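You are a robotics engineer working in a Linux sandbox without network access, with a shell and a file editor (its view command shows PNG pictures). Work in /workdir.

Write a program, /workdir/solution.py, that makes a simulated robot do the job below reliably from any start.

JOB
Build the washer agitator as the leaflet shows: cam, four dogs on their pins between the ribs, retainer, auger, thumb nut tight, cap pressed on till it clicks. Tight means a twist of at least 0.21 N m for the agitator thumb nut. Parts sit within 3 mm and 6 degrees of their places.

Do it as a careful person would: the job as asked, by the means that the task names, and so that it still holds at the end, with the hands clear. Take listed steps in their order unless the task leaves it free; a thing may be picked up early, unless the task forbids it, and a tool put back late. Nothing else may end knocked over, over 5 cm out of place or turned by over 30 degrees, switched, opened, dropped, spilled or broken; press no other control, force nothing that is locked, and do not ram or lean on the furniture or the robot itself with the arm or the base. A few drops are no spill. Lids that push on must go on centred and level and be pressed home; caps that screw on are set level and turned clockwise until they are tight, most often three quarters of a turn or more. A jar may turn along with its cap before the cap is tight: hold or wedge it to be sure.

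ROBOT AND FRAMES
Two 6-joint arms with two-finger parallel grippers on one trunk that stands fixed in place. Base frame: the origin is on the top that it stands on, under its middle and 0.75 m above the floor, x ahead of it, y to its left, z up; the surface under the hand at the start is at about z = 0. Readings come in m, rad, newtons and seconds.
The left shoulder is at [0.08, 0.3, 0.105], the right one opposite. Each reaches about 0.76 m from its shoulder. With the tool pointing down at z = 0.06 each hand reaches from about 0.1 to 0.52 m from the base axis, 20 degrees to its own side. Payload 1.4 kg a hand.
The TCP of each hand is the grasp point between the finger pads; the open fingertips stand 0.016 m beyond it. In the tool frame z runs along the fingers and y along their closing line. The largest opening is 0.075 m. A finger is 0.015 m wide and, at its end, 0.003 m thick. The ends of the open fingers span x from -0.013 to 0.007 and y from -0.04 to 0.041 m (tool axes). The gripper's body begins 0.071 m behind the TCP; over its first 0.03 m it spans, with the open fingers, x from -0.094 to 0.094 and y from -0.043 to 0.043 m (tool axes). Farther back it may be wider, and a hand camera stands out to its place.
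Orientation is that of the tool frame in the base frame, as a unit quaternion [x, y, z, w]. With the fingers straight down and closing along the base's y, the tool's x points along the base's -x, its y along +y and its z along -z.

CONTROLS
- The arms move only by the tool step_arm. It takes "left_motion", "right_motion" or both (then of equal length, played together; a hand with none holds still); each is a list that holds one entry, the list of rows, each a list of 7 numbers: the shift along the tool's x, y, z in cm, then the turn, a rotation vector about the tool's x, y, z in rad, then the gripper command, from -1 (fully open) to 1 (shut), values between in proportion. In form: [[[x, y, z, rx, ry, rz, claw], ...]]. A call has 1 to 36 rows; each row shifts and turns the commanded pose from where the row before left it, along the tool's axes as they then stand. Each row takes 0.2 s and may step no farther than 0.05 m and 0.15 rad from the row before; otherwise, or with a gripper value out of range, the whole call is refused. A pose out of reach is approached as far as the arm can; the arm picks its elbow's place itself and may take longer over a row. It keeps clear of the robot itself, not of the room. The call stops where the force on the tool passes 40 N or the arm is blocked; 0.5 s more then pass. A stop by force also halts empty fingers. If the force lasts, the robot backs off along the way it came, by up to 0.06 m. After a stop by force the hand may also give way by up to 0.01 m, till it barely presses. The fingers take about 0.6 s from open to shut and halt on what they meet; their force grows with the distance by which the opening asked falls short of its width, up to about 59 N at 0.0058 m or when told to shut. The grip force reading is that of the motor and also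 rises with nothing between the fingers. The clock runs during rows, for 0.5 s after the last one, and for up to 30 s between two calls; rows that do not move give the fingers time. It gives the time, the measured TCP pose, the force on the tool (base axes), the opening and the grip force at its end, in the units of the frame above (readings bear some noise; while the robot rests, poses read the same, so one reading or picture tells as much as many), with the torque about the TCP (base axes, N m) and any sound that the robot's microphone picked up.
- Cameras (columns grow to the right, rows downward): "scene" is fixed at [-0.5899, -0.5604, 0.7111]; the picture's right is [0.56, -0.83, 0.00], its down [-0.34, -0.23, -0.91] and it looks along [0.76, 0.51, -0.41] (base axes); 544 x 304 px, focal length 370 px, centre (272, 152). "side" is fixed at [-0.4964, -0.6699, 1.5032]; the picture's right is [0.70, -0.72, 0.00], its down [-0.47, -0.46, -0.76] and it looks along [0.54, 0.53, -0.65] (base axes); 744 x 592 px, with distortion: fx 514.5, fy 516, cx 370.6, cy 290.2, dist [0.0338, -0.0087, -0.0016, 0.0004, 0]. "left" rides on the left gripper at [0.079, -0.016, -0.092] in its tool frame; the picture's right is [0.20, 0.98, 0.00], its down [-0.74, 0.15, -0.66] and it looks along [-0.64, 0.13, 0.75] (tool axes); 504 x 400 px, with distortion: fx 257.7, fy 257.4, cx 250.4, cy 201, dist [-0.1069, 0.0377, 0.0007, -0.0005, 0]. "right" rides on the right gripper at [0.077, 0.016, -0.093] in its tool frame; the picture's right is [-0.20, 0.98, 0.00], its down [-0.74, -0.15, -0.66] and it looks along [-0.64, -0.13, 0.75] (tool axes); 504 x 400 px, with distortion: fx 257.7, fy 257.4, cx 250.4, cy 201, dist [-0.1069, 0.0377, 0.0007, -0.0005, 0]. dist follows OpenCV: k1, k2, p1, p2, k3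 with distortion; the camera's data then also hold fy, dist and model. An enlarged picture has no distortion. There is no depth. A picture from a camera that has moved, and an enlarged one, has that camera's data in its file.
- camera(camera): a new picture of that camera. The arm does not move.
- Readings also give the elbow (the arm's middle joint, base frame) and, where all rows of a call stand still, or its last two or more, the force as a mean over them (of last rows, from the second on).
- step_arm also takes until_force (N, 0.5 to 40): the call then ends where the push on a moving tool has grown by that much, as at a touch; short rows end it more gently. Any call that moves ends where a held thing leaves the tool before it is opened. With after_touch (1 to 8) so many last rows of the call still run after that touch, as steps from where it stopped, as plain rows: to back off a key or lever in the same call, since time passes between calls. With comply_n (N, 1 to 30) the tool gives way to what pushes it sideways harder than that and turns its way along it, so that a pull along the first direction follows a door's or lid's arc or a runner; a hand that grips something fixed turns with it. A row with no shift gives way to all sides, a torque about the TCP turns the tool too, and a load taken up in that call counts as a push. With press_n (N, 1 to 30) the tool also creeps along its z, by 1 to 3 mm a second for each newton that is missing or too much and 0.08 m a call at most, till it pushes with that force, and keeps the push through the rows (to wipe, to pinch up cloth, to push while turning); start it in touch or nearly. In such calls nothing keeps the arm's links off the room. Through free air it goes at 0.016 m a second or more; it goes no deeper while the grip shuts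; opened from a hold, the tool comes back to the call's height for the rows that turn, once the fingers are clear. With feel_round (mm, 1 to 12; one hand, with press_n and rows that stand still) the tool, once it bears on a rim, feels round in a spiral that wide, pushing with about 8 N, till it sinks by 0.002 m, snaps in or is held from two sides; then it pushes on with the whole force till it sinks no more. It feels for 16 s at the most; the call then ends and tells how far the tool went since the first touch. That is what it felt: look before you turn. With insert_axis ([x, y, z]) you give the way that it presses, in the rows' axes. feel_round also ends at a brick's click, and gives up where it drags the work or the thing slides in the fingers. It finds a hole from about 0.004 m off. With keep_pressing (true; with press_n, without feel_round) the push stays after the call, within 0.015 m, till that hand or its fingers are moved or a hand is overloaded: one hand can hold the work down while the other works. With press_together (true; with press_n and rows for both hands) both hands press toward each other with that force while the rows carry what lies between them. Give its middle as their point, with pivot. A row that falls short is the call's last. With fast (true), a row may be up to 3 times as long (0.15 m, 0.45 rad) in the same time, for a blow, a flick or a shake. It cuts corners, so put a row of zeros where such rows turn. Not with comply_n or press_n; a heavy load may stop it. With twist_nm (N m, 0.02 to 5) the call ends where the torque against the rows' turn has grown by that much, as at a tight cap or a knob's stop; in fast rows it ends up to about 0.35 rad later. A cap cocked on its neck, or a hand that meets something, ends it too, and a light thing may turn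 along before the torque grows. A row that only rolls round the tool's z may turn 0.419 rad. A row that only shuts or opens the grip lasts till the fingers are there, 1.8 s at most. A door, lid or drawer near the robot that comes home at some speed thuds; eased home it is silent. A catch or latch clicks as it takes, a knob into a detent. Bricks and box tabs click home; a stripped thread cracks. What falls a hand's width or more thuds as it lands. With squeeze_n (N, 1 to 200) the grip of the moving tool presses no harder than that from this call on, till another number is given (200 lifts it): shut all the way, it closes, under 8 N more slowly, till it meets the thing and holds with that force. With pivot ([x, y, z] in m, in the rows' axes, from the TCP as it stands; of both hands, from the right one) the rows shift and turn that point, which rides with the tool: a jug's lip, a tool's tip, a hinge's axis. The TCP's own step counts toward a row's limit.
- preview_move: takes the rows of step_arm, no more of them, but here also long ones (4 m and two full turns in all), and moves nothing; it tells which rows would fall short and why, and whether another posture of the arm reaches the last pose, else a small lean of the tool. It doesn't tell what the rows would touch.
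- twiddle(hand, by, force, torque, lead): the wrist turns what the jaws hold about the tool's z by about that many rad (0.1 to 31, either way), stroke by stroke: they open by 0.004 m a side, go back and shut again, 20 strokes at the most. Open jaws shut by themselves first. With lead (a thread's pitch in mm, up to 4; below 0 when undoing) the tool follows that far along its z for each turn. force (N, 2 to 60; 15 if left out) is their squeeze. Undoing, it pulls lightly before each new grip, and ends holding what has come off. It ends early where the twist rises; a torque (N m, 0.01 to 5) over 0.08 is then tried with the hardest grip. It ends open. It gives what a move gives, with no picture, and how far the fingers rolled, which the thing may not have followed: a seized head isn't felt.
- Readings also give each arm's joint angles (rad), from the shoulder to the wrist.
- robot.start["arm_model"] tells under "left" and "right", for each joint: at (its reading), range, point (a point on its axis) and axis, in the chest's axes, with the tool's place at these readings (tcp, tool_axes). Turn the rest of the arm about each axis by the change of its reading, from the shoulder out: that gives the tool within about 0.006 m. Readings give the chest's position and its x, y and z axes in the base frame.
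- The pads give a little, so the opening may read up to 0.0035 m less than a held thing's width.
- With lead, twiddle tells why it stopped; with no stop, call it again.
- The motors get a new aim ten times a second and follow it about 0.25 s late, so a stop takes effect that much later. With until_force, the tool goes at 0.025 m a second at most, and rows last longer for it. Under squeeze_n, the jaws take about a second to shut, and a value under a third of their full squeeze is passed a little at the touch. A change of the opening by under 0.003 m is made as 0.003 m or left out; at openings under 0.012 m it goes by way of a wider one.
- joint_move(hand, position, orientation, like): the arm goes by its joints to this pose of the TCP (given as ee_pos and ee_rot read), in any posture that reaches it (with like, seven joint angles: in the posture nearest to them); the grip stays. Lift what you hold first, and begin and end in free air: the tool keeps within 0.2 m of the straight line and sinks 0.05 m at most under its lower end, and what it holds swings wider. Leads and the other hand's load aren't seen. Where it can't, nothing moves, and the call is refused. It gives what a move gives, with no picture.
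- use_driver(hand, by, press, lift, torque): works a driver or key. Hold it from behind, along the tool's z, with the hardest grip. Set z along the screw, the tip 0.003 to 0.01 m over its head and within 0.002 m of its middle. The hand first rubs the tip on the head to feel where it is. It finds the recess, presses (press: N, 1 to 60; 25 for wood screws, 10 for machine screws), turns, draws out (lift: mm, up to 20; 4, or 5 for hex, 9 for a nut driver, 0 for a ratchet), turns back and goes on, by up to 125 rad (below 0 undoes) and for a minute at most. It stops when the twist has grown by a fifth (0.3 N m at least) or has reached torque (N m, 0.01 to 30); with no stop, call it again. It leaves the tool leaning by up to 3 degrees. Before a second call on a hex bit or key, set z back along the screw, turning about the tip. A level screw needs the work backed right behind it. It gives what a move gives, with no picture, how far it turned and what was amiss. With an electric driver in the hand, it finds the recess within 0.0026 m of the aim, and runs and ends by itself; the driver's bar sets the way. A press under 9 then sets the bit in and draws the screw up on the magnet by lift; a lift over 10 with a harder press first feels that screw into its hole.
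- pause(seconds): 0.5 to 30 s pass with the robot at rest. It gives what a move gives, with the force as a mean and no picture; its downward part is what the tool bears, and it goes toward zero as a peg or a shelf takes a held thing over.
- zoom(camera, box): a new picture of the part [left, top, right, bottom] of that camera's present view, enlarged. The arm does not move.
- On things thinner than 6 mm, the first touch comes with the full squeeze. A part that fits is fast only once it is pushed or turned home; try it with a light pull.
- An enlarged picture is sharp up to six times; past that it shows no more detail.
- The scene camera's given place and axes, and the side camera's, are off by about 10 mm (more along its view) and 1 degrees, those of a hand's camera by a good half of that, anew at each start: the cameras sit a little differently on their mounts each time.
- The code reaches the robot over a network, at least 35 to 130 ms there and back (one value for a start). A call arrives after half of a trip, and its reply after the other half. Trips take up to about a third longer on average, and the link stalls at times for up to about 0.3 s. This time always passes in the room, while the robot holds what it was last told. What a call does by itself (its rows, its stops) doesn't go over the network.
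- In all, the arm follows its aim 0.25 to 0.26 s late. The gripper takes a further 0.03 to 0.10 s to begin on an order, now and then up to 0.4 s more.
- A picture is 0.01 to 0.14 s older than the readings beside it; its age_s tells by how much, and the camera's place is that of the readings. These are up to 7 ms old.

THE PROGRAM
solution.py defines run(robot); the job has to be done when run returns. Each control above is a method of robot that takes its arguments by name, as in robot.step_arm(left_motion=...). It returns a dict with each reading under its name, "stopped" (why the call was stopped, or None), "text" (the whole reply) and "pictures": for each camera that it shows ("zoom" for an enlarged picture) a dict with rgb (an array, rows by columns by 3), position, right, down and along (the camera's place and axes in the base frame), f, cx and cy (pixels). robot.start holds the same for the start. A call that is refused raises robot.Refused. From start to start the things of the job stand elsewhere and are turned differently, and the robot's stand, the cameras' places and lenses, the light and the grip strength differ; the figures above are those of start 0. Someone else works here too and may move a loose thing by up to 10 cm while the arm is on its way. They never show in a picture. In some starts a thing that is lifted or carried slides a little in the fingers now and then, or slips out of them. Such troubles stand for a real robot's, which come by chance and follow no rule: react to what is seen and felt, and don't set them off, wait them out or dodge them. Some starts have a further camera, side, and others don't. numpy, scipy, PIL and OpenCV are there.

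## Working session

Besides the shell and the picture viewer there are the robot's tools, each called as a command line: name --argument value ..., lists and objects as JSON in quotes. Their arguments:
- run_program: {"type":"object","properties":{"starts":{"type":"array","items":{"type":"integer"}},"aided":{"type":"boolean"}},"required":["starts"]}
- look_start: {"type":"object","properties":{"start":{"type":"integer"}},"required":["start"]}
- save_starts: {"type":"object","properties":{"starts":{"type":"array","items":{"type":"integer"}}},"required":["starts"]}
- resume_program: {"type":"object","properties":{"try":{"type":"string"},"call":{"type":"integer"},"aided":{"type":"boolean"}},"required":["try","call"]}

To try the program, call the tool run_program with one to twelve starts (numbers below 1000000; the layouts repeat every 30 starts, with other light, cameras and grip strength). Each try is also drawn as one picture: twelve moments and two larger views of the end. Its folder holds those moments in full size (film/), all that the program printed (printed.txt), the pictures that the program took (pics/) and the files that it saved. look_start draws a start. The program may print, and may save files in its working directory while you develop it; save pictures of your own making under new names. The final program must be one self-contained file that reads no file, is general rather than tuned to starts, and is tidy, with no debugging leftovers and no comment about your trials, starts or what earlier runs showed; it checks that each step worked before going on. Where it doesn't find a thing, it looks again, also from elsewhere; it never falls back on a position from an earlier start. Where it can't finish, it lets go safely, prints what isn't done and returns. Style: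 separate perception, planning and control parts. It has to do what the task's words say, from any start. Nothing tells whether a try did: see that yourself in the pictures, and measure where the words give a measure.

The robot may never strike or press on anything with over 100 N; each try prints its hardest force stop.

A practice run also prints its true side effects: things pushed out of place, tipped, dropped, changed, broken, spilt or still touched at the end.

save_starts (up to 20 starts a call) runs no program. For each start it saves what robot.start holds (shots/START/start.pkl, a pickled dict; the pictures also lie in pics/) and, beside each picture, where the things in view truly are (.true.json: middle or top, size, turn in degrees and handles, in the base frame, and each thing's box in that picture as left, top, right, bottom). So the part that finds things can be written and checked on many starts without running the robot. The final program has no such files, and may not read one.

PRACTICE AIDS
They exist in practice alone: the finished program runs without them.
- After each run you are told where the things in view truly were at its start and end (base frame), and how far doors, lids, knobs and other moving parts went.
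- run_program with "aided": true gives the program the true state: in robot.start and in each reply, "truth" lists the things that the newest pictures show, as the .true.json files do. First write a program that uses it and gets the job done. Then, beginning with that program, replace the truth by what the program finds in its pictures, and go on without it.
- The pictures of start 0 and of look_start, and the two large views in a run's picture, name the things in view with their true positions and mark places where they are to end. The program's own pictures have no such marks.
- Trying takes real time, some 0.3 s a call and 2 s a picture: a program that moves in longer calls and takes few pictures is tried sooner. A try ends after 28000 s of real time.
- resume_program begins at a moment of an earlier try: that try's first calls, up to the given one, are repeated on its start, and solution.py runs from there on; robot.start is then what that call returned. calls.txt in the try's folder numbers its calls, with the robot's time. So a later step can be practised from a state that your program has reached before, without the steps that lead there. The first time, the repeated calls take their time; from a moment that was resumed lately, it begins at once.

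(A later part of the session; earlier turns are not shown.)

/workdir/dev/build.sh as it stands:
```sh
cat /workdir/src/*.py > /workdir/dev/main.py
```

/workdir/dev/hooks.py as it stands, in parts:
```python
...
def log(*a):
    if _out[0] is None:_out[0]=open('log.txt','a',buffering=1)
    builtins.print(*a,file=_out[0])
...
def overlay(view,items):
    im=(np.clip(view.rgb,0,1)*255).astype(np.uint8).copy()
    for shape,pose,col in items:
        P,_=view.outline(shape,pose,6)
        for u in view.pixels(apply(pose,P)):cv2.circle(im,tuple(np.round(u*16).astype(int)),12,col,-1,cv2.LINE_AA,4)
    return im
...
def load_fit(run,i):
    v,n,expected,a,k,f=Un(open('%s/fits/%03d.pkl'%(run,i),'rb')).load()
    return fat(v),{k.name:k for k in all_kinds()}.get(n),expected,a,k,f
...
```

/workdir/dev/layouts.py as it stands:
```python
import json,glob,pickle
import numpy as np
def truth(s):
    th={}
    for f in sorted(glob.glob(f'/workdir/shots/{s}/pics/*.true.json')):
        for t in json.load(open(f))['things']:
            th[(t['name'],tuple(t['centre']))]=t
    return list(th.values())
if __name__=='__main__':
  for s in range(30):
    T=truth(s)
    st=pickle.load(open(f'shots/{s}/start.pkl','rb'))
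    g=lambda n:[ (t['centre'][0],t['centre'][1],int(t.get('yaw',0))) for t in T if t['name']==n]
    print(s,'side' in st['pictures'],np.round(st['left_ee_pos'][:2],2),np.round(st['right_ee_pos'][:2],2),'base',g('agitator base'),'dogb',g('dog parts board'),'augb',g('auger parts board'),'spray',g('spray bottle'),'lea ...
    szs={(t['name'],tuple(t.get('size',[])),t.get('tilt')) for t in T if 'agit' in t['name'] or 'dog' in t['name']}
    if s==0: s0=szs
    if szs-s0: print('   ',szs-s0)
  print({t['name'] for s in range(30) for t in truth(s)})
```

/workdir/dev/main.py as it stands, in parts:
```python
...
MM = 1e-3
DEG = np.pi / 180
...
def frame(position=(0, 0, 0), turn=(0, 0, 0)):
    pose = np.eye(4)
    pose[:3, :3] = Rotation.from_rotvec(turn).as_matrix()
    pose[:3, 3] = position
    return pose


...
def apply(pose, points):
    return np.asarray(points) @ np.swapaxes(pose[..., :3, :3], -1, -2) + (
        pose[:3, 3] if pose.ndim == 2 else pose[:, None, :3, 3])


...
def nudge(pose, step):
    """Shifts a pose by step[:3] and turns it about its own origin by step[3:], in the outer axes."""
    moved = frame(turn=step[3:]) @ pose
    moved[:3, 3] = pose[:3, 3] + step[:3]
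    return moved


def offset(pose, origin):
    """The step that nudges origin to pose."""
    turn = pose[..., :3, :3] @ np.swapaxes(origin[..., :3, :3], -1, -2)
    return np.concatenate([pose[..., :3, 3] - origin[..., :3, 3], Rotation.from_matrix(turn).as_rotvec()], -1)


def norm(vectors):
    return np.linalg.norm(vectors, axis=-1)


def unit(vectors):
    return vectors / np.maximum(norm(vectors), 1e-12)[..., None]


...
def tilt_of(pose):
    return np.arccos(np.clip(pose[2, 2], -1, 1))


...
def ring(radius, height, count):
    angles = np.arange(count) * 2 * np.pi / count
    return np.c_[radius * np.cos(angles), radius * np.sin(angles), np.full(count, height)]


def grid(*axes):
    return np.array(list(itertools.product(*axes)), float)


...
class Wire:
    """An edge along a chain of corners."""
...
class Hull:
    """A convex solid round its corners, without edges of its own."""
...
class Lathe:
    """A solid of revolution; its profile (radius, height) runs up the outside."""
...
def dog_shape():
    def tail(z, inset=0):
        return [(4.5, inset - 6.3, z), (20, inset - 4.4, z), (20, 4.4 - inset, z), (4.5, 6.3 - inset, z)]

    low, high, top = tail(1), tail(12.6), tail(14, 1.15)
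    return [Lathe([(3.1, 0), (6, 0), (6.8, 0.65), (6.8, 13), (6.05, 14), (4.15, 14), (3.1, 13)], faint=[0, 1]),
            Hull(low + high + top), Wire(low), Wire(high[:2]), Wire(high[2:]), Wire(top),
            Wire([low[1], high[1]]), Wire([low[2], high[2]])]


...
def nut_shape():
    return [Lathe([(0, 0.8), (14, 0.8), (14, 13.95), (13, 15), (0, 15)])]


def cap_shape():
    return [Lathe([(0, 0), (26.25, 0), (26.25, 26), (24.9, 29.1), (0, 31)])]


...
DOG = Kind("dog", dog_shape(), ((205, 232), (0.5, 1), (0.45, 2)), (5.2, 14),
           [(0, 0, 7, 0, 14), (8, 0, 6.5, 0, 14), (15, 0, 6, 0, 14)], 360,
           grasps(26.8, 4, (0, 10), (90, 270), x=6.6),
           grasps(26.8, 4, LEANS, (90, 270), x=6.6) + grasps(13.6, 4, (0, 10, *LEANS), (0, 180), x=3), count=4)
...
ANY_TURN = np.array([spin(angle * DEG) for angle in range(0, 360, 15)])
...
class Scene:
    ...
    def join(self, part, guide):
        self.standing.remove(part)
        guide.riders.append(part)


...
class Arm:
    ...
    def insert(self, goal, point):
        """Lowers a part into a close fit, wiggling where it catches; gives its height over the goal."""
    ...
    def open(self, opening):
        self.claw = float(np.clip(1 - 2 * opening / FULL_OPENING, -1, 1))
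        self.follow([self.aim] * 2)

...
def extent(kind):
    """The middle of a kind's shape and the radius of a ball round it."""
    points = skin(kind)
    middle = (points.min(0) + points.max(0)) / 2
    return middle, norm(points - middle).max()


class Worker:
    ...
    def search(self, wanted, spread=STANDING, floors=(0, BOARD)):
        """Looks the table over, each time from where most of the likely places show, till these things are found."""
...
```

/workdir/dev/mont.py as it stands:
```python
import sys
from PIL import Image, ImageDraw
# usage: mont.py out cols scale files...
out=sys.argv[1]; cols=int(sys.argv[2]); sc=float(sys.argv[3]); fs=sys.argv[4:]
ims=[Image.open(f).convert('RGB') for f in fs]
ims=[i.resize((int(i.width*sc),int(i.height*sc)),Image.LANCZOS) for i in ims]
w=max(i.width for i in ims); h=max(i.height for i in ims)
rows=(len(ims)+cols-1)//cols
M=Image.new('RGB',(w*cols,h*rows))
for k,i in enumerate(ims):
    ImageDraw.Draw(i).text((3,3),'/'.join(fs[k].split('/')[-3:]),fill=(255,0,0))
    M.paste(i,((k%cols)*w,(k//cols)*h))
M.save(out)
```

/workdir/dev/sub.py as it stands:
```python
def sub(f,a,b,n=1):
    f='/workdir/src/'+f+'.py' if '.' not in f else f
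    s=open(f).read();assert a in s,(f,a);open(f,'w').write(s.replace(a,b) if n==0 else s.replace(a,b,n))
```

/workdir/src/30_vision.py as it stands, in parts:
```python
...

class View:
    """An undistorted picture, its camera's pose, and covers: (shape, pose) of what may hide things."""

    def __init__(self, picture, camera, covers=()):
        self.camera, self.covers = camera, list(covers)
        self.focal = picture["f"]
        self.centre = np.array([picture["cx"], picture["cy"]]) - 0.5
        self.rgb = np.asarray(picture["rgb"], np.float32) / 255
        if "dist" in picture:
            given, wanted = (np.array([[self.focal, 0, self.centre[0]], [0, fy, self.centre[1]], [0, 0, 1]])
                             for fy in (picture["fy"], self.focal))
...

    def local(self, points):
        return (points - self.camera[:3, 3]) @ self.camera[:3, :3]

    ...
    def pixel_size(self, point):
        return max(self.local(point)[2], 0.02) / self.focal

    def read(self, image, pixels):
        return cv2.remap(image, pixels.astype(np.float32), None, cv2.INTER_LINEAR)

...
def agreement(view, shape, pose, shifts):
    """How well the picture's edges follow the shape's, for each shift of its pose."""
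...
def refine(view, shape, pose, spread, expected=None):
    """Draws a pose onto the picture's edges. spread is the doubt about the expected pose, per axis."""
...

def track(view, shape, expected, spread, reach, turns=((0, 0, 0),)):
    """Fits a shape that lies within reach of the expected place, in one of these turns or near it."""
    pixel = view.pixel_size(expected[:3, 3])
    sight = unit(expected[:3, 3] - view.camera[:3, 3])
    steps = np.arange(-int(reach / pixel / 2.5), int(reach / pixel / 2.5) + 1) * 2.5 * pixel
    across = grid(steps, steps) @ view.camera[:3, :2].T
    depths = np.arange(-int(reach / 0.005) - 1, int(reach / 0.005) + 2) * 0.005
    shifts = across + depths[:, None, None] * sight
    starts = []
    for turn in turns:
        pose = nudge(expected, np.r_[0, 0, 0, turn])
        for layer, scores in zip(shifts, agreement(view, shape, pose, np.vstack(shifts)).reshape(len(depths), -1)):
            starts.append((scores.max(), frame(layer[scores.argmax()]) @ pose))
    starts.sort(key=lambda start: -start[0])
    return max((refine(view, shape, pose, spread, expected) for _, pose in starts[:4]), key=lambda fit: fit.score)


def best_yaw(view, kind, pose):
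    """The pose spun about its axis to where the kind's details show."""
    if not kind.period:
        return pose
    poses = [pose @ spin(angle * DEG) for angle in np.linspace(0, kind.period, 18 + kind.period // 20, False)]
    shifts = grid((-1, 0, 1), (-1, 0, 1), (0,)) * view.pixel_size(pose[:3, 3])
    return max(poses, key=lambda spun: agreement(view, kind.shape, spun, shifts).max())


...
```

run_program --starts '[14,6,3,10]' --aided true

```text
start 14: the program ran to its end; ended at 396 s after 224 calls; force stops 0; side effects: none; picture: runs/028_start14/film.png
truly, at the start (base frame, m): agitator base middle [0.205, -0.094, 0.076], turned 174.0 degrees; agitator cam middle [0.226, 0.353, 0.026], turned -90.0 degrees; agitator dog middle [0.323, 0.373, 0.015], turned 0.0 degrees; agitator dog middle [0.323, 0.321, 0.015], turned 0.0 degrees; agitator dog middle [0.337, 0.283, 0.015], turned 41.0 degrees; agitator dog middle [0.323, 0.217, 0.015], turned 0.0 degrees; dog retainer middle [0.226, 0.237, 0.017], turned -90.0 degrees; agitator auger middle [0.294, -0.359, 0.05], turned -104.0 degrees; agitator thumb nut middle [0.224, -0.459, 0.016], turned -104.0 degrees; agitator cap middle [0.31, -0.478, 0.024], turned -104.0 degrees; auger parts board middle [0.284, -0.398, 0.006], turned -104.0 degrees; dog parts board middle [0.27, 0.295, 0.006], turned -90.0 degrees; dish sponge middle [0.57, 0.296, 0.016]; spray bottle trigger middle [0.458, -0.352, 0.225], turned to -0.0 degrees (shut 0.0, open 20.0); spray bottle middle [0.494, -0.36, 0.135], turned -12.0 degrees; carrot top middle [0.54, -0.486, 0.012], turned -158.0 degrees
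truly, at the end (base frame, m): agitator base middle [0.205, -0.094, 0.076], turned 174.0 degrees; agitator cam middle [0.354, 0.071, 0.018], turned -131.0 degrees; agitator dog middle [0.336, 0.576, 0.006], turned -84.0 degrees; agitator dog middle [0.323, 0.321, 0.015], turned 0.0 degrees; agitator dog middle [0.324, 0.28, 0.015], turned 47.0 degrees; agitator dog middle [0.323, 0.217, 0.015], turned 0.0 degrees; dog retainer middle [0.383, 0.455, 0.009], turned -122.0 degrees; agitator auger middle [0.225, -0.387, 0.05], turned -132.0 degrees; agitator thumb nut middle [0.224, -0.459, 0.016], turned -104.0 degrees; agitator cap middle [0.281, -0.461, 0.024], turned -102.0 degrees; spray bottle trigger middle [0.458, -0.352, 0.225], turned to -0.0 degrees (shut 0.0, open 20.0); auger parts board middle [0.285, -0.397, 0.006], turned -104.0 degrees; dog parts board middle [0.27, 0.295, 0.006], turned -90.0 degrees; spray bottle middle [0.494, -0.36, 0.135], turned -12.0 degrees; dish sponge middle [0.57, 0.296, 0.016]; carrot top middle [0.54, -0.486, 0.012], turned -158.0 degrees
truly, parts that move: spray bottle trigger turns from 0 (shut) to 20 (open) degrees: -0 at the start, -0 to -0 on the way, -0 at the end

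start 6: the program ran to its end; ended at 447 s after 273 calls; force stops 0; side effects: none; picture: runs/028_start6/film.png
truly, at the start (base frame, m): agitator base middle [0.206, -0.095, 0.076], turned -83.0 degrees; agitator cam middle [0.276, 0.353, 0.026], turned -90.0 degrees; agitator dog middle [0.373, 0.373, 0.015], turned 0.0 degrees; agitator dog middle [0.373, 0.321, 0.015], turned 0.0 degrees; agitator dog middle [0.373, 0.269, 0.015], turned 0.0 degrees; agitator dog middle [0.355, 0.222, 0.015], turned 3.0 degrees; dog retainer middle [0.276, 0.237, 0.017], turned -90.0 degrees; agitator auger middle [0.327, -0.347, 0.05], turned -75.0 degrees; agitator thumb nut middle [0.305, -0.454, 0.016], turned 73.0 degrees; agitator cap middle [0.398, -0.444, 0.024], turned -75.0 degrees; dog parts board middle [0.32, 0.295, 0.006], turned -90.0 degrees; auger parts board middle [0.337, -0.386, 0.006], turned -75.0 degrees; dish sponge middle [0.586, 0.265, 0.016]; spray bottle trigger middle [0.599, -0.348, 0.225], turned to -0.0 degrees (shut 0.0, open 20.0); spray bottle middle [0.635, -0.355, 0.135], turned -11.0 degrees; carrot top middle [0.591, -0.493, 0.012], turned -143.0 degrees
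truly, at the end (base frame, m): agitator base middle [0.206, -0.095, 0.076], turned -83.0 degrees; agitator cam middle [0.409, 0.043, 0.018], turned -76.0 degrees; agitator dog middle [0.207, 0.049, 0.007], turned 13.0 degrees; agitator dog middle [0.184, 0.409, 0.007], turned 113.0 degrees; agitator dog middle [0.371, 0.27, 0.015], turned 0.0 degrees; agitator dog middle [0.356, 0.224, 0.015], turned 2.0 degrees; dog retainer middle [0.111, 0.453, 0.009], turned -85.0 degrees; agitator auger middle [0.276, -0.38, 0.051], turned -139.0 degrees; agitator thumb nut middle [0.303, -0.457, 0.016], turned 65.0 degrees; agitator cap middle [0.403, -0.449, 0.024], turned -75.0 degrees; auger parts board middle [0.337, -0.386, 0.006], turned -75.0 degrees; dog parts board middle [0.32, 0.295, 0.006], turned -90.0 degrees; spray bottle trigger middle [0.599, -0.348, 0.225], turned to -0.0 degrees (shut 0.0, open 20.0); spray bottle middle [0.635, -0.355, 0.135], turned -11.0 degrees; carrot top middle [0.591, -0.493, 0.012], turned -143.0 degrees; celery stub middle [0.597, -0.535, 0.012], turned -23.0 degrees
truly, parts that move: spray bottle trigger turns from 0 (shut) to 20 (open) degrees: -0 at the start, -0 to -0 on the way, -0 at the end

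start 3: the program ran to its end; ended at 423 s after 273 calls; force stops 0; side effects: ag retainer on the floor; picture: runs/028_start3/film.png
truly, at the start (base frame, m): agitator base middle [0.217, -0.161, 0.076], turned -178.0 degrees; agitator cam middle [0.326, 0.251, 0.026], turned -88.0 degrees; agitator dog middle [0.418, 0.271, 0.015], turned 56.0 degrees; agitator dog middle [0.423, 0.223, 0.015], turned 2.0 degrees; agitator dog middle [0.413, 0.179, 0.015], turned 35.0 degrees; agitator dog middle [0.41, 0.123, 0.015], turned 40.0 degrees; dog retainer middle [0.33, 0.136, 0.017], turned -88.0 degrees; agitator auger middle [0.34, -0.453, 0.05], turned -89.0 degrees; agitator thumb nut middle [0.298, -0.568, 0.016], turned -89.0 degrees; agitator cap middle [0.396, -0.574, 0.024], turned 9.0 degrees; dog parts board middle [0.372, 0.195, 0.006], turned -88.0 degrees; spray bottle middle [0.546, -0.425, 0.135], turned 18.0 degrees; spray bottle trigger middle [0.511, -0.436, 0.225], turned to -0.0 degrees (shut 0.0, open 20.0); auger parts board middle [0.341, -0.493, 0.006], turned -89.0 degrees; dish sponge middle [0.605, 0.177, 0.016]; washing machine agitator leaflet middle [0.602, -0.12, 0.133], turned -91.0 degrees
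truly, at the end (base frame, m): agitator base middle [0.217, -0.161, 0.076], turned -178.0 degrees; agitator cam middle [0.092, 0.027, 0.018], turned 18.0 degrees; agitator dog middle [0.213, 0.159, 0.006], turned 98.0 degrees; agitator dog middle [0.383, 0.149, 0.015], turned 59.0 degrees; dog retainer middle [0.129, -0.194, -0.741], turned 52.0 degrees; agitator auger middle [0.315, -0.325, 0.043], turned -98.0 degrees; agitator thumb nut middle [0.155, -0.431, 0.008], turned 107.0 degrees; agitator cap middle [0.399, -0.573, 0.024], turned 3.0 degrees; auger parts board middle [0.341, -0.494, 0.006], turned -88.0 degrees; spray bottle trigger middle [0.511, -0.436, 0.225], turned to -0.0 degrees (shut 0.0, open 20.0); spray bottle middle [0.546, -0.425, 0.135], turned 18.0 degrees; carrot top middle [0.57, -0.561, 0.012], turned -150.0 degrees; washing machine agitator leaflet middle [0.602, -0.12, 0.133], turned -91.0 degrees; dog parts board middle [0.372, 0.195, 0.006], turned -88.0 degrees; scrap saucer middle [0.583, -0.583, 0.01], turned -1.0 degrees; celery stub middle [0.57, -0.604, 0.012], turned -31.0 degrees
truly, parts that move: spray bottle trigger turns from 0 (shut) to 20 (open) degrees: -0 at the start, -0 to -0 on the way, -0 at the end

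start 10: the program ran to its end; ended at 444 s after 253 calls; force stops 0; side effects: none; picture: runs/028_start10/film.png
truly, at the start (base frame, m): agitator base middle [0.258, -0.102, 0.076], turned 129.0 degrees; agitator cam middle [0.299, 0.254, 0.026], turned -91.0 degrees; agitator dog middle [0.384, 0.272, 0.015], turned -16.0 degrees; agitator dog middle [0.396, 0.22, 0.015], turned -1.0 degrees; agitator dog middle [0.395, 0.168, 0.015], turned -1.0 degrees; agitator dog middle [0.397, 0.129, 0.015], turned -15.0 degrees; dog retainer middle [0.298, 0.138, 0.017], turned -91.0 degrees; agitator auger middle [0.288, -0.438, 0.05], turned -79.0 degrees; agitator thumb nut middle [0.266, -0.558, 0.016], turned -79.0 degrees; agitator cap middle [0.352, -0.539, 0.024], turned -79.0 degrees; dog parts board middle [0.342, 0.195, 0.006], turned -91.0 degrees; spray bottle trigger middle [0.537, -0.423, 0.225], turned to -0.0 degrees (shut 0.0, open 20.0); spray bottle middle [0.57, -0.439, 0.135], turned -26.0 degrees; auger parts board middle [0.295, -0.477, 0.006], turned -79.0 degrees; washing machine agitator leaflet middle [0.595, -0.151, 0.133], turned -92.0 degrees; dish sponge middle [0.639, 0.156, 0.016]
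truly, at the end (base frame, m): agitator base middle [0.258, -0.102, 0.076], turned 129.0 degrees; agitator cam middle [0.196, 0.308, 0.018], turned 119.0 degrees; agitator dog middle [0.204, 0.147, 0.007], turned -63.0 degrees; agitator dog middle [0.396, 0.22, 0.015], turned -1.0 degrees; agitator dog middle [0.387, 0.167, 0.014], turned 51.0 degrees; agitator dog middle [0.396, 0.13, 0.015], turned -15.0 degrees; dog retainer middle [0.215, 0.073, 0.016], turned 165.0 degrees; agitator auger middle [0.211, -0.46, 0.05], turned -138.0 degrees; agitator thumb nut middle [0.145, -0.496, 0.008], turned -161.0 degrees; agitator cap middle [0.17, -0.564, 0.016], turned -74.0 degrees; dog parts board middle [0.342, 0.195, 0.006], turned -91.0 degrees; auger parts board middle [0.295, -0.477, 0.006], turned -79.0 degrees; spray bottle trigger middle [0.537, -0.423, 0.225], turned to -0.0 degrees (shut 0.0, open 20.0); spray bottle middle [0.57, -0.439, 0.135], turned -26.0 degrees; washing machine agitator leaflet middle [0.595, -0.151, 0.133], turned -92.0 degrees; carrot top middle [0.54, -0.623, 0.012], turned -159.0 degrees
truly, parts that move: spray bottle trigger turns from 0 (shut) to 20 (open) degrees: -0 at the start, -0 to -0 on the way, -0 at the end
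```

```bash
cd /workdir; for s in 14 6 3 10; do echo "-- $s"; grep -E "DROP|LANDED|failed|!!|STOP|not in view|^==" runs/028_start$s/log.txt | cut -c1-110; done; grep -E "detect" runs/028_start14/log.txt | cut -c1-150
```

```text
-- 14
== c2 find the base t=0 cpu=1 wall=02:46:20 rss=147
== c25 find the parts t=34 cpu=11 wall=02:47:02 rss=168
DROP cap (307.8 -471.9 35.1 y50.8 t1.3)
LANDED [0.308, -0.474, 0.024] -103.0 0
failed thumb nut Setback('the right arm fell short of its aim')
== c89 recover right opening 42.6
DROP auger (270.3 -397.6 57.5 y-29.4 t70.0)
LANDED [0.241, -0.395, 0.05] -71.0 126
DROP dog (375.8 597.5 46.9 y-90.7 t50.4)
LANDED [0.336, 0.576, 0.006] -84.0 90
DROP dog (334.1 276.1 38.2 y39.8 t0.6)
LANDED [0.324, 0.28, 0.015] 47.0 0
failed dog Setback('a pose is out of reach')
== c168 recover left opening 42.9
failed dog Setback('a pose is out of reach')
== c176 recover left opening 42.1
DROP cam (389.8 53.1 60.4 y-73.4 t69.4)
LANDED [0.354, 0.071, 0.018] -131.0 0
DROP retainer (370.2 462.9 54.3 y-15.6 t53.9)
LANDED [0.383, 0.455, 0.009] -122.0 0
-- 6
== c2 find the base t=0 cpu=1 wall=02:46:20 rss=136
== c25 find the parts t=37 cpu=11 wall=02:47:03 rss=169
DROP cap (396.7 -443.5 31.8 y25.5 t0.7)
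LANDED [0.404, -0.448, 0.024] -75.0 0
DROP thumb nut (301.5 -453.0 37.6 y60.1 t1.0)
LANDED [0.303, -0.457, 0.016] 65.0 0
DROP auger (278.3 -400.7 64.0 y74.7 t70.9)
LANDED [0.277, -0.387, 0.051] -148.0 129
DROP dog (166.4 52.6 37.2 y-64.2 t69.0)
LANDED [0.207, 0.049, 0.007] 13.0 0
DROP dog (363.1 273.2 34.8 y-0.2 t1.4)
LANDED [0.371, 0.27, 0.015] 0.0 0
DROP dog (192.9 400.8 40.1 y-5.5 t80.4)
LANDED [0.184, 0.409, 0.007] 113.0 0
DROP dog (343.7 224.2 38.4 y1.1 t0.4)
LANDED [0.356, 0.224, 0.015] 2.0 0
DROP cam (384.6 36.2 53.0 y1.4 t49.2)
LANDED [0.409, 0.043, 0.018] -76.0 0
DROP retainer (120.0 481.9 53.6 y71.7 t54.4)
LANDED [0.111, 0.453, 0.009] -85.0 0
-- 3
== c2 find the base t=0 cpu=1 wall=02:46:17 rss=136
== c32 find the parts t=39 cpu=12 wall=02:47:02 rss=193
DROP cap (399.3 -574.9 28.8 y-0.0 t1.3)
LANDED [0.398, -0.573, 0.024] 3.0 0
DROP thumb nut (135.9 -460.4 36.7 y-61.7 t69.6)
LANDED [0.155, -0.431, 0.008] 107.0 0
DROP auger (288.5 -420.5 58.0 y76.3 t70.1)
LANDED [0.315, -0.325, 0.043] -98.0 127
DROP dog (128.8 157.5 41.2 y28.3 t59.6)
LANDED [0.213, 0.159, 0.006] 98.0 90
DROP dog (404.3 119.8 31.7 y41.1 t1.2)
LANDED [0.383, 0.149, 0.015] 59.0 180
DROP dog (130.6 155.1 37.7 y28.5 t58.8)
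LANDED [0.17, 0.146, 0.006] 29.0 90
DROP dog (406.7 175.8 35.7 y36.0 t1.0)
LANDED [0.41, 0.176, 0.014] 48.0 90
DROP cam (132.9 39.7 54.5 y20.5 t69.8)
LANDED [0.092, 0.027, 0.018] 18.0 0
DROP retainer (117.5 539.3 50.9 y77.5 t54.5)
LANDED [0.129, -0.194, -0.741] 52.0 180
-- 10
== c2 find the base t=0 cpu=1 wall=02:46:16 rss=146
== c27 find the parts t=41 cpu=11 wall=02:47:02 rss=168
DROP cap (101.6 -574.9 46.1 y11.3 t68.7)
LANDED [0.17, -0.564, 0.016] -74.0 180
DROP thumb nut (145.0 -435.0 39.4 y-104.4 t70.4)
LANDED [0.145, -0.496, 0.008] -161.0 180
DROP auger (213.5 -490.6 62.5 y-43.3 t72.0)
LANDED [0.211, -0.5, 0.057] -118.0 113
failed dog Setback('a pose is out of reach')
== c132 recover left opening 42.1
DROP dog (383.9 169.1 34.1 y-1.1 t1.7)
LANDED [0.387, 0.167, 0.014] 51.0 90
DROP dog (195.4 181.4 36.9 y-133.2 t68.7)
LANDED [0.204, 0.147, 0.007] -63.0 0
DROP dog (389.6 132.3 36.8 y-15.0 t1.4)
LANDED [0.396, 0.13, 0.015] -15.0 0
DROP cam (224.9 275.4 52.1 y-59.3 t60.3)
LANDED [0.196, 0.308, 0.018] 119.0 0
DROP retainer (232.0 79.9 53.1 y-51.2 t55.1)
LANDED [0.215, 0.073, 0.016] 165.0 10
  #3 c6 detect base 0.81 (201.7 -101.6 -4.9 y84.6 t1.9) 0.9s
  #12 c22 detect auger 0.73 (294.5 -359.7 4.9 y-78.5 t0.3) 1.0s
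  #14 c23 detect cap 0.65 (312.5 -484.2 0.7 y-0.0 t0.0) 0.2s
  #16 c24 detect thumb nut 0.88 (223.4 -459.1 8.3 y0.0 t0.0) 0.2s
  #18 c28 detect cam 0.70 (230.4 345.2 9.4 y1.7 t2.3) 0.5s
  #27 c44 detect retainer 0.72 (225.6 235.0 8.3 y-0.0 t0.0) 0.3s
  #29 c45 detect dog 0.71 (317.4 369.1 8.4 y-0.1 t0.0) 0.71 (340.1 269.4 0.8 y41.0 t0.0) 0.69 (322.5 205.9 0.6 y0.3 t0.0) 0.67 (324.2 313.5 0.4 y0.4 t
```

```bash
cd /workdir && grep SAMPLE runs/028_*/log.txt | grep -v " 0$" | sed 's/runs.028_//; s/.log.txt://' | awk '{printf "%s %s %s %s | ", $1,$2,$4,$NF} END{print ""}'; python3 - <<'E'
import sys,re,glob
sys.path.insert(0,'/workdir/dev')
from hooks import *
fs=[]
for run in sorted(glob.glob('runs/028_*')):
    L=[l for l in open(run+'/log.txt') if 'SAMPLE' in l and not l.strip().endswith(' 0')]
    for l in L:
        i=int(re.findall(r'#(\d+)',l)[0]);v=load_fit(run,i)[0]
        if v.focal>300 and re.search('dog|nut|cap',l):fs.append('%s/fits/%03d.jpg'%(run,i))
print(len(fs));open('/tmp/fs','w').write(' '.join(fs))
E
python3 dev/mont.py /tmp/m.png 5 0.62 $(cat /tmp/fs)
```

```text
start10 #38 cap 180 | start10 #39 cap 180 | start10 #40 cap 180 | start10 #41 cap 180 | start10 #44 thumb 180 | start10 #45 thumb 180 | start10 #46 thumb 180 | start10 #47 thumb 180 | start10 #50 auger 113 | start10 #51 auger 113 | start10 #52 auger 113 | start10 #53 auger 113 | start10 #57 dog 90 | start10 #58 dog 90 | start10 #59 dog 90 | start10 #60 dog 90 | start10 #79 retainer 10 | start10 #80 retainer 10 | start10 #81 retainer 10 | start10 #82 retainer 10 | start14 #43 auger 126 | start14 #44 auger 126 | start14 #47 dog 90 | start14 #48 dog 90 | start14 #49 dog 90 | start14 #50 dog 90 | start3 #56 auger 127 | start3 #57 auger 127 | start3 #58 auger 127 | start3 #59 auger 127 | start3 #62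 dog 90 | start3 #63 dog 90 | start3 #64 dog 90 | start3 #65 dog 90 | start3 #68 dog 180 | start3 #69 dog 180 | start3 #70 dog 180 | start3 #71 dog 180 | start3 #74 dog 90 | start3 #75 dog 90 | start3 #76 dog 90 | start3 #77 dog 90 | start3 #80 dog 90 | start3 #81 dog 90 | start3 #82 dog 90 | start3 #83 dog 90 | start6 #48 auger 129 | start6 #49 auger 129 | start6 #50 auger 129 | start6 #51 auger 129 | 
24
```

View /tmp/m.png

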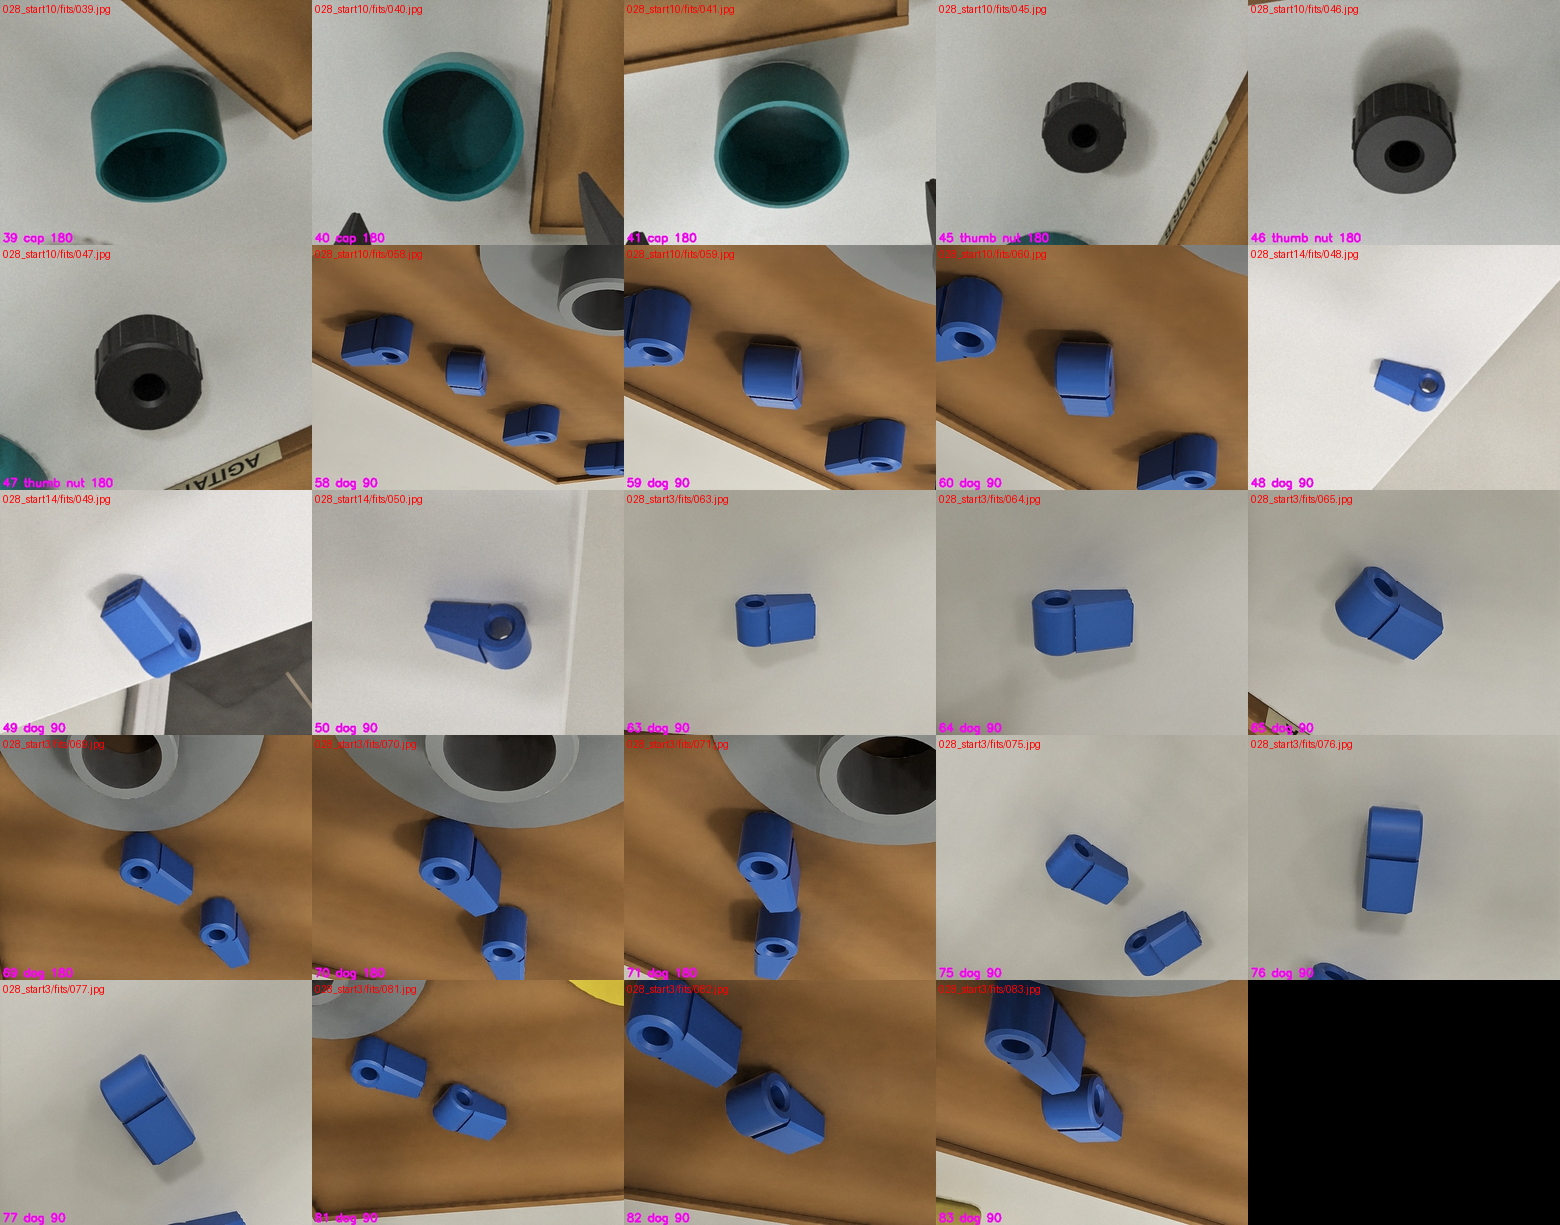

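```bash
cd /workdir && python3 - <<'E'
import sys
sys.path.insert(0,'/workdir/dev')
from hooks import *
ims=[]
for run,i,c in((3,70,(235,225)),(3,64,(235,215)),(3,76,(235,215)),(14,49,(245,225)),(14,50,(265,235)),(10,59,(240,215)),(3,77,(240,215)),(3,65,(245,205))):
    v=load_fit('runs/028_start%d'%run,i)[0];im=cv2.getRectSubPix(v.rgb,(200,200),c);ims.append(cv2.resize(im,None,fx=2,fy=2,interpolation=cv2.INTER_CUBIC))
im=np.vstack([np.hstack(ims[:4]),np.hstack(ims[4:])]);cv2.imwrite('/tmp/m.png',(np.clip(im,0,1)**.7*255)[...,::-1])
E
grep -o '"name": "agitator dog"[^}]*}' shots/3/pics/*left*.true.json | head -2; python3 -c "
import sys;sys.path.insert(0,'dev')
from layouts import truth
print([t for t in truth(3) if 'dog'==t['name'][-3:]][0])"; ls start0/pics
```

```text
"name": "agitator dog", "centre": [0.418, 0.271, 0.015], "size": [0.027, 0.014, 0.014], "yaw": 56.0, "tilt": 0, "foot_top_z": [0.008, 0.022], "box": [196, 119, 227, 152]}
"name": "agitator dog", "centre": [0.423, 0.223, 0.015], "size": [0.027, 0.014, 0.014], "yaw": 2.0, "tilt": 0, "foot_top_z": [0.008, 0.022], "box": [142, 113, 163, 150]}
{'name': 'agitator dog', 'centre': [0.418, 0.271, 0.015], 'size': [0.027, 0.014, 0.014], 'yaw': 56.0, 'tilt': 0, 'foot_top_z': [0.008, 0.022]}
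000_left.json
000_left.png
000_right.json
000_right.png
000_scene.json
000_scene.png
000_side.json
000_side.png[ WARN:0@0.513] global loadsave.cpp:1063 imwrite_ Unsupported depth image for selected encoder is fallbacked to CV_8U.
```

View /tmp/m.png

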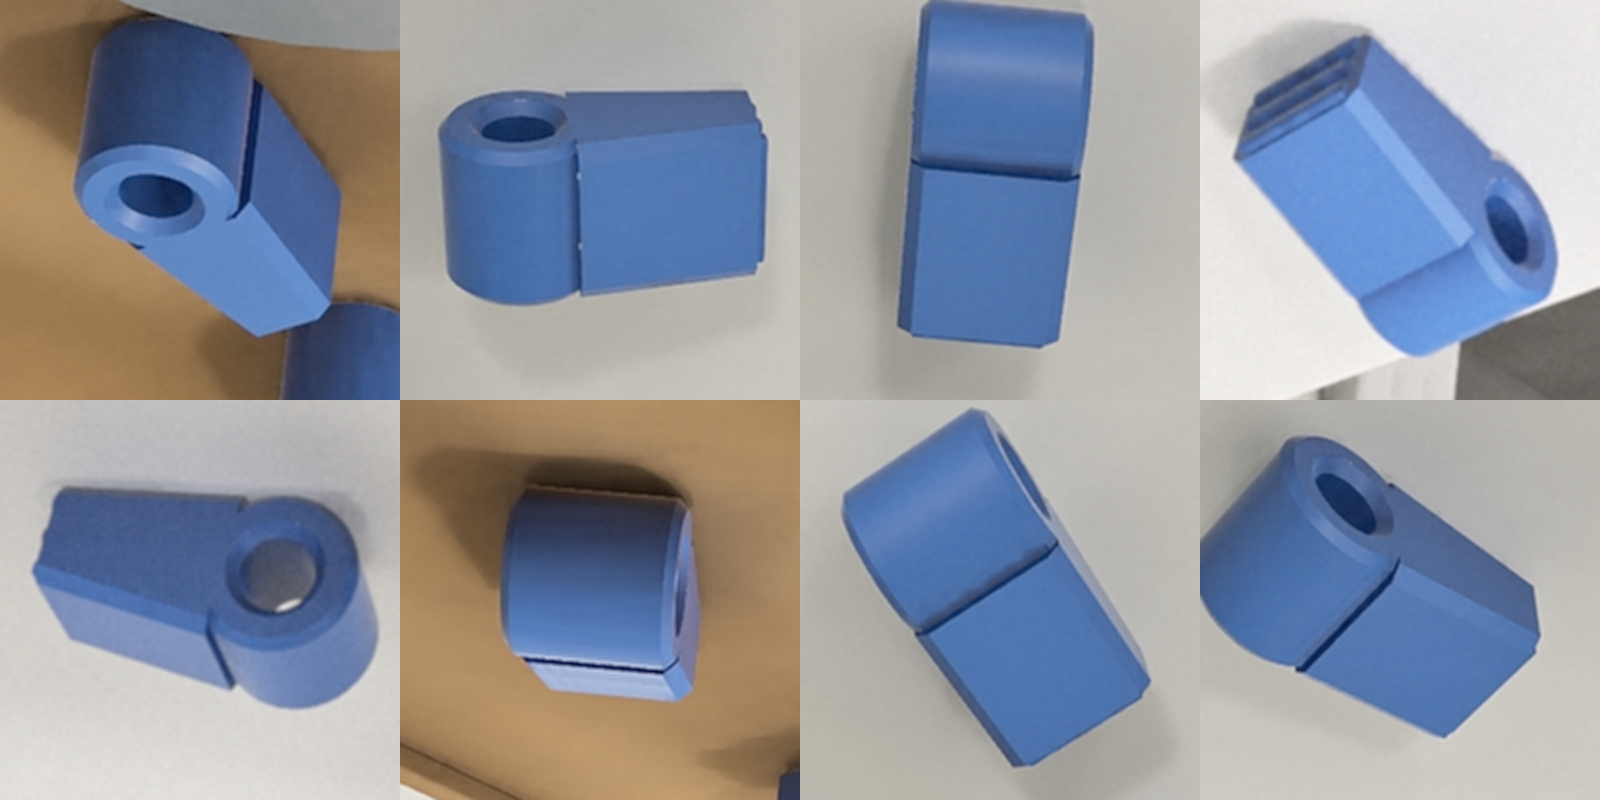

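```bash
cd /workdir && cat > /tmp/e.py <<'E'
import sys;sys.path.insert(0,'/workdir/dev')
from sub import sub
sub('20_shapes','''    low, high, top = tail(1), tail(12.6), tail(14, 1.15)
    return [Lathe([(3.1, 0), (6, 0), (6.8, 0.65), (6.8, 13), (6.05, 14), (4.15, 14), (3.1, 13)], faint=[0, 1]),
            Hull(low + high + top), Wire(low), Wire(high[:2]), Wire(high[2:]), Wire(top),
            Wire([low[1], high[1]]), Wire([low[2], high[2]])]
''','''    foot, low, high, top = tail(0, 1.15), tail(1.4), tail(12.6), tail(14, 1.15)
    return [Lathe([(3.1, 1), (4.15, 0), (6.05, 0), (6.8, 1), (6.8, 13), (6.05, 14), (4.15, 14), (3.1, 13)]),
            Hull(foot + low + high + top), Wire(foot), Wire(top),
            Wire([high[0], high[1], low[1], low[0], high[0]]), Wire([high[3], high[2], low[2], low[3], high[3]])]
''')
sub('20_shapes','''[(0, 0.8), (14, 0.8), (14, 13.95), (13, 15), (0, 15)])''','''[(0, 11), (3.9, 11), (3.9, 2), (5.4, 0.8), (14, 0.8), (14, 13.95), (13, 15), (0, 15)], faint=[1])''')
sub('20_shapes','''[(0, 0), (26.25, 0), (26.25, 26), (24.9, 29.1), (0, 31)])''','''[(0, 26), (23.3, 26), (23.3, 0), (26.25, 0), (26.25, 26), (24.9, 29.1), (0, 31)], faint=[1])''')
sub('30_vision','''    def local(self, points):''','''    def reduced(self, scale):
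        """The same view in a smaller picture."""
        rgb = cv2.resize(self.rgb, None, fx=scale, fy=scale, interpolation=cv2.INTER_AREA)
        cx, cy = (self.centre + 0.5) * scale
        return View({"rgb": 255 * rgb, "f": self.focal * scale, "cx": cx, "cy": cy}, self.camera, self.covers)

    def local(self, points):''')
s=open('/workdir/src/30_vision.py').read()
a=s.index('def track(');b=s.index('def best_yaw(')
s=s[:a]+'''def best_starts(view, shape, guesses, reach, depths):
    """Guessed poses, shifted by up to reach across the view at each of these depths; the best agreeing first."""
    place = guesses[0][:3, 3]
    step = 2.5 * view.pixel_size(place)
    steps = np.arange(-int(reach / step), int(reach / step) + 1) * step
    shifts = grid(steps, steps) @ view.camera[:3, :2].T + depths[:, None, None] * unit(place - view.camera[:3, 3])
    starts = []
    for pose in guesses:
        for layer, scores in zip(shifts, agreement(view, shape, pose, np.vstack(shifts)).reshape(len(depths), -1)):
            starts.append((scores.max(), frame(layer[scores.argmax()]) @ pose))
    return [pose for _, pose in sorted(starts, key=lambda start: -start[0])]


def best_fit(fits):
    return max(fits, key=lambda fit: fit.score)


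def track(view, shape, expected, spread, reach, turns=((0, 0, 0),)):
    """Fits a shape that lies within reach of the expected place, in one of these turns or near it."""
    depths = np.arange(-int(reach / 0.005) - 1, int(reach / 0.005) + 2) * 0.005
    starts = best_starts(view, shape, [nudge(expected, np.r_[0, 0, 0, turn]) for turn in turns], reach, depths)
    return best_fit(refine(view, shape, pose, spread, expected) for pose in starts[:4])


def fit_anyhow(view, kind, place):
    """Fits a thing that lies in any attitude, its middle being near the line of sight to a place."""
    middle, radius = extent(kind)
    coarse = view.reduced(min(1, 28 * view.pixel_size(place) / radius))
    shape, spins = (kind.shape, ANY_TURN[::2]) if kind is DOG else (kind.shape[:1], ANY_TURN[:1])
    guesses = frame(place) @ np.vstack(ATTITUDES[:, None] @ spins) @ frame(-middle)
    depths = np.arange(-0.24, 0.07, 0.06) * norm(place - view.camera[:3, 3])
    doubt, fits = np.r_[[20 * MM] * 3, [15 * DEG] * 3], []
    for pose in best_starts(coarse, shape, guesses, 0.6 * radius, depths)[:60]:
        fits.append(refine(coarse, shape, pose, doubt))
    finalists = []
    for fit in sorted(fits, key=lambda fit: -fit.score):
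        if len(finalists) < 6 and all(norm(offset(fit.pose, pose)[3:5]) > 10 * DEG for pose in finalists):
            finalists.append(fit.pose)
    bodies = [refine(view, shape, pose, doubt / 3).pose for pose in finalists]
    return best_fit(refine(view, kind.shape, best_yaw(view, kind, pose), doubt / 3) for pose in bodies)


'''+s[b:]
open('/workdir/src/30_vision.py','w').write(s)
sub('30_vision','''

class View:''','''
ATTITUDES = np.array([frame(turn=tilt * DEG * axis) for tilt in (0, 16, 34, 62, 90, 118, 155, 180)
                      for axis in ring(1, 0, max(1, round(20 * np.sin(tilt * DEG))))])


class View:''')
E
python3 /tmp/e.py; sh dev/build.sh; cat > dev/anyhow.py <<'E'
import sys,re,glob,time
sys.path.insert(0,'/workdir/dev')
from hooks import *
rng=np.random.default_rng(0);os.makedirs('/tmp/any',exist_ok=True)
for run in sorted(glob.glob('runs/028_*')):
    for l in open(run+'/log.txt'):
        if 'SAMPLE' not in l or not re.search(sys.argv[1],l):continue
        i=int(re.findall(r'#(\d+)',l)[0]);v,k,c,_,_,t=load_fit(run,i)
        if v.focal<300:continue
        R=extent(k)[1];p=c+rng.normal(size=3)*R*.15;t0=time.time();f=fit_anyhow(v,k,p);m=apply(f.pose,extent(k)[0])
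        print(run[14:],i,k.name,'true',t['tilt'],'fit %.0f %.2f'%(tilt_of(f.pose)/DEG,f.score),(m-c)*1e3,'%.0fs'%(time.time()-t0),flush=True)
        cv2.imwrite('/tmp/any/%s_%d.jpg'%(run[14:],i),overlay(v,[(k.shape,f.pose,(255,0,0))])[...,::-1])
E
(python3 dev/anyhow.py 'dog' > /tmp/a1 2>&1 &  python3 dev/anyhow.py 'cap|nut|cam|retainer|auger' >/tmp/a2 2>&1; wait); cat /tmp/a1 /tmp/a2 | paste - - | column -t -s$'\t'
```

```text
bash: column: command not found
```

```bash
cd /workdir && cat /tmp/a1 /tmp/a2 | sed 's/true //;s/fit //' | tr -s ' ' | paste - - - 
```

```text
10 58 dog 90 94 0.58 [14. 11.4 -6.7] 8s	10 59 dog 90 91 0.79 [ 0.7 -1.5 2.4] 8s	10 60 dog 90 99 0.68 [-5.4 -7.7 5.3] 8s
10 64 dog 0 179 0.75 [ 0.3 -2.8 3.7] 8s	10 65 dog 0 178 0.84 [ 0.8 -3.5 2.9] 8s	10 66 dog 0 1 0.81 [ 1.7 -2.6 1.6] 9s
10 70 dog 0 1 0.87 [ 1.4 -2.1 2.3] 8s	10 71 dog 0 1 0.73 [ 2.6 -0.5 2.2] 8s	10 72 dog 0 179 0.87 [ 1.5 -1.3 2.9] 8s
14 48 dog 90 90 0.71 [-6.2 0.9 7.2] 8s	14 49 dog 90 90 0.76 [2.7 1.8 2.2] 8s	14 50 dog 90 91 0.81 [0.4 3.3 3.9] 7s
14 54 dog 0 179 0.81 [-0.7 -2.4 1.7] 6s	14 55 dog 0 1 0.75 [ 0.3 -2.1 0.5] 7s	14 56 dog 0 1 0.74 [ 1.3 -0.7 -0.1] 7s
3 63 dog 90 63 0.65 [-17.1 -0.2 35.1] 6s	3 64 dog 90 62 0.67 [ 16.6 3. -27.7] 7s	3 65 dog 90 118 0.57 [-11.1 -20.2 27.7] 7s
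3 69 dog 180 1 0.89 [0.8 0.1 2. ] 7s	3 70 dog 180 179 0.83 [ 1.4 -1.5 1.2] 7s	3 71 dog 180 180 0.84 [ 1.5 -2. 0.9] 7s
3 75 dog 90 90 0.72 [ 2.6 -3.2 -0.9] 7s	3 76 dog 90 89 0.82 [ 1.5 -3.6 1. ] 7s	3 77 dog 90 90 0.77 [ 0.4 -2.4 1.2] 7s
3 81 dog 90 89 0.86 [0.8 0.4 2.5] 6s	3 82 dog 90 89 0.87 [ 1.2 -0.9 1.6] 7s	3 83 dog 90 91 0.80 [ 2.6 -1.3 0.4] 7s
6 55 dog 0 0 0.85 [-0.4 1.8 2.3] 6s	6 56 dog 0 179 0.83 [-1.4 0.3 1.5] 7s	6 57 dog 0 0 0.71 [-2.9 0.5 2.4] 8s
6 61 dog 0 180 0.69 [-0.6 2.6 0.4] 9s	6 62 dog 0 1 0.81 [-0.6 2.1 1.6] 9s	6 63 dog 0 1 0.66 [0.6 3.1 0.6] 9s
6 66 dog 0 0 0.76 [0.8 4.5 0.6] 9s	6 67 dog 0 180 0.82 [-0.3 3.3 0.6] 9s	6 71 dog 0 179 0.72 [-1.5 3.6 1.8] 8s
6 72 dog 0 0 0.85 [-1.3 0.5 2.2] 9s	6 73 dog 0 1 0.89 [-0.2 -1.4 1.6] 8s	10 39 cap 180 179 0.65 [-1.3 -2. 2.1] 2s
10 40 cap 180 179 0.83 [-5.2 0.6 2.1] 1s	10 41 cap 180 179 0.74 [-2.7 0.1 1.3] 2s	10 45 thumb nut 180 179 0.58 [-2.4 -2.2 -0.9] 1s
10 46 thumb nut 180 2 0.61 [-3.7 0.3 0.5] 1s	10 47 thumb nut 180 5 0.59 [-2.3 -1.9 3.2] 1s	10 51 auger 113 120 0.40 [7.1 2.7 0.5] 3s
10 52 auger 113 124 0.47 [ 29.3 -2.2 -21.3] 3s	10 53 auger 113 123 0.54 [ 27.1 -1.3 -10.6] 3s	10 75 cam 0 179 0.93 [ 0.2 0.4 -31.6] 3s
10 76 cam 0 179 0.92 [ 0. 0.7 -31.5] 3s	10 80 retainer 10 10 0.81 [ 3.3 -3.8 2.4] 2s	10 81 retainer 10 10 0.77 [ 2.7 -2.8 2. ] 2s
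10 82 retainer 10 10 0.82 [ 3. -4. 2.4] 2s	14 37 cap 0 1 0.87 [-0.7 1.4 -1.8] 2s	14 38 cap 0 118 0.40 [-18.4 20.7 -1.5] 2s
14 39 cap 0 115 0.60 [14.4 -6.2 39.9] 2s	14 43 auger 126 126 0.59 [-17.8 7.7 -5. ] 3s	14 44 auger 126 125 0.81 [-16.2 8.2 -1.8] 4s
14 62 cam 0 179 0.93 [ 0.1 -3.2 -30.2] 3s	14 63 cam 0 180 0.90 [ -0.6 -2.1 -31. ] 3s	14 64 cam 0 179 0.90 [ 2.6 -3.5 -29.9] 3s
14 68 retainer 0 0 0.79 [ 1. -0.3 0.7] 2s	14 69 retainer 0 1 0.83 [ 3.1 -0. 0.4] 2s	14 70 retainer 0 179 0.80 [ 2.6 0.8 -13.5] 2s
3 47 cap 0 2 0.84 [ 6.3 -6.5 0.6] 2s	3 48 cap 0 1 0.84 [ 5.5 -3.4 -0.7] 2s	3 49 cap 0 1 0.84 [ 6.1 -1.3 -0.8] 2s
3 52 thumb nut 0 13 0.52 [ 1.6 -6.4 -0.9] 1s	3 53 thumb nut 0 1 0.63 [ 0.7 -5.4 -1.4] 2s	3 57 auger 127 118 0.27 [ 19.9 -14.7 5.1] 4s
3 58 auger 127 149 0.31 [ 4.6 -2.1 0.5] 4s	3 59 auger 127 178 0.30 [ 11.5 -11.8 -22. ] 3s	6 37 cap 0 1 0.83 [-1.9 -2.4 -2.6] 2s
6 38 cap 0 1 0.85 [-2. -2.1 -2.8] 2s	6 39 cap 0 1 0.85 [-1. -0.3 -3.2] 2s	6 43 thumb nut 0 2 0.71 [-0.4 -1.6 -2.6] 1s
6 44 thumb nut 0 2 0.73 [-0.6 -0.6 -2. ] 1s	6 45 thumb nut 0 20 0.50 [-1.2 4.7 7.1] 2s	6 49 auger 129 124 0.34 [ 3.4 -1.1 -10.5] 4s
6 50 auger 129 130 0.56 [ 0.5 5.4 -4.8] 3s	6 51 auger 129 145 0.40 [ 1.6 -13.4 -17.1] 3s	6 77 cam 0 179 0.91 [ -0.6 -1.9 -29.5] 2s
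6 78 cam 0 179 0.88 [ 0.7 -1.4 -28.4] 2s	6 79 cam 0 179 0.90 [ 0.9 -1.1 -28.7] 2s	6 82 retainer 0 1 0.82 [ 2. 5. -0.1] 1s
6 83 retainer 0 147 0.77 [ 0.2 4.4 -12.3] 1s		
```

```bash
cd /workdir && python3 dev/mont.py /tmp/m.png 4 0.75 /tmp/any/{3_63,3_64,3_65,10_58,14_38,14_39,10_45,10_46,10_47,3_52,6_45,6_44}.jpg
```

```text
(no output)
```

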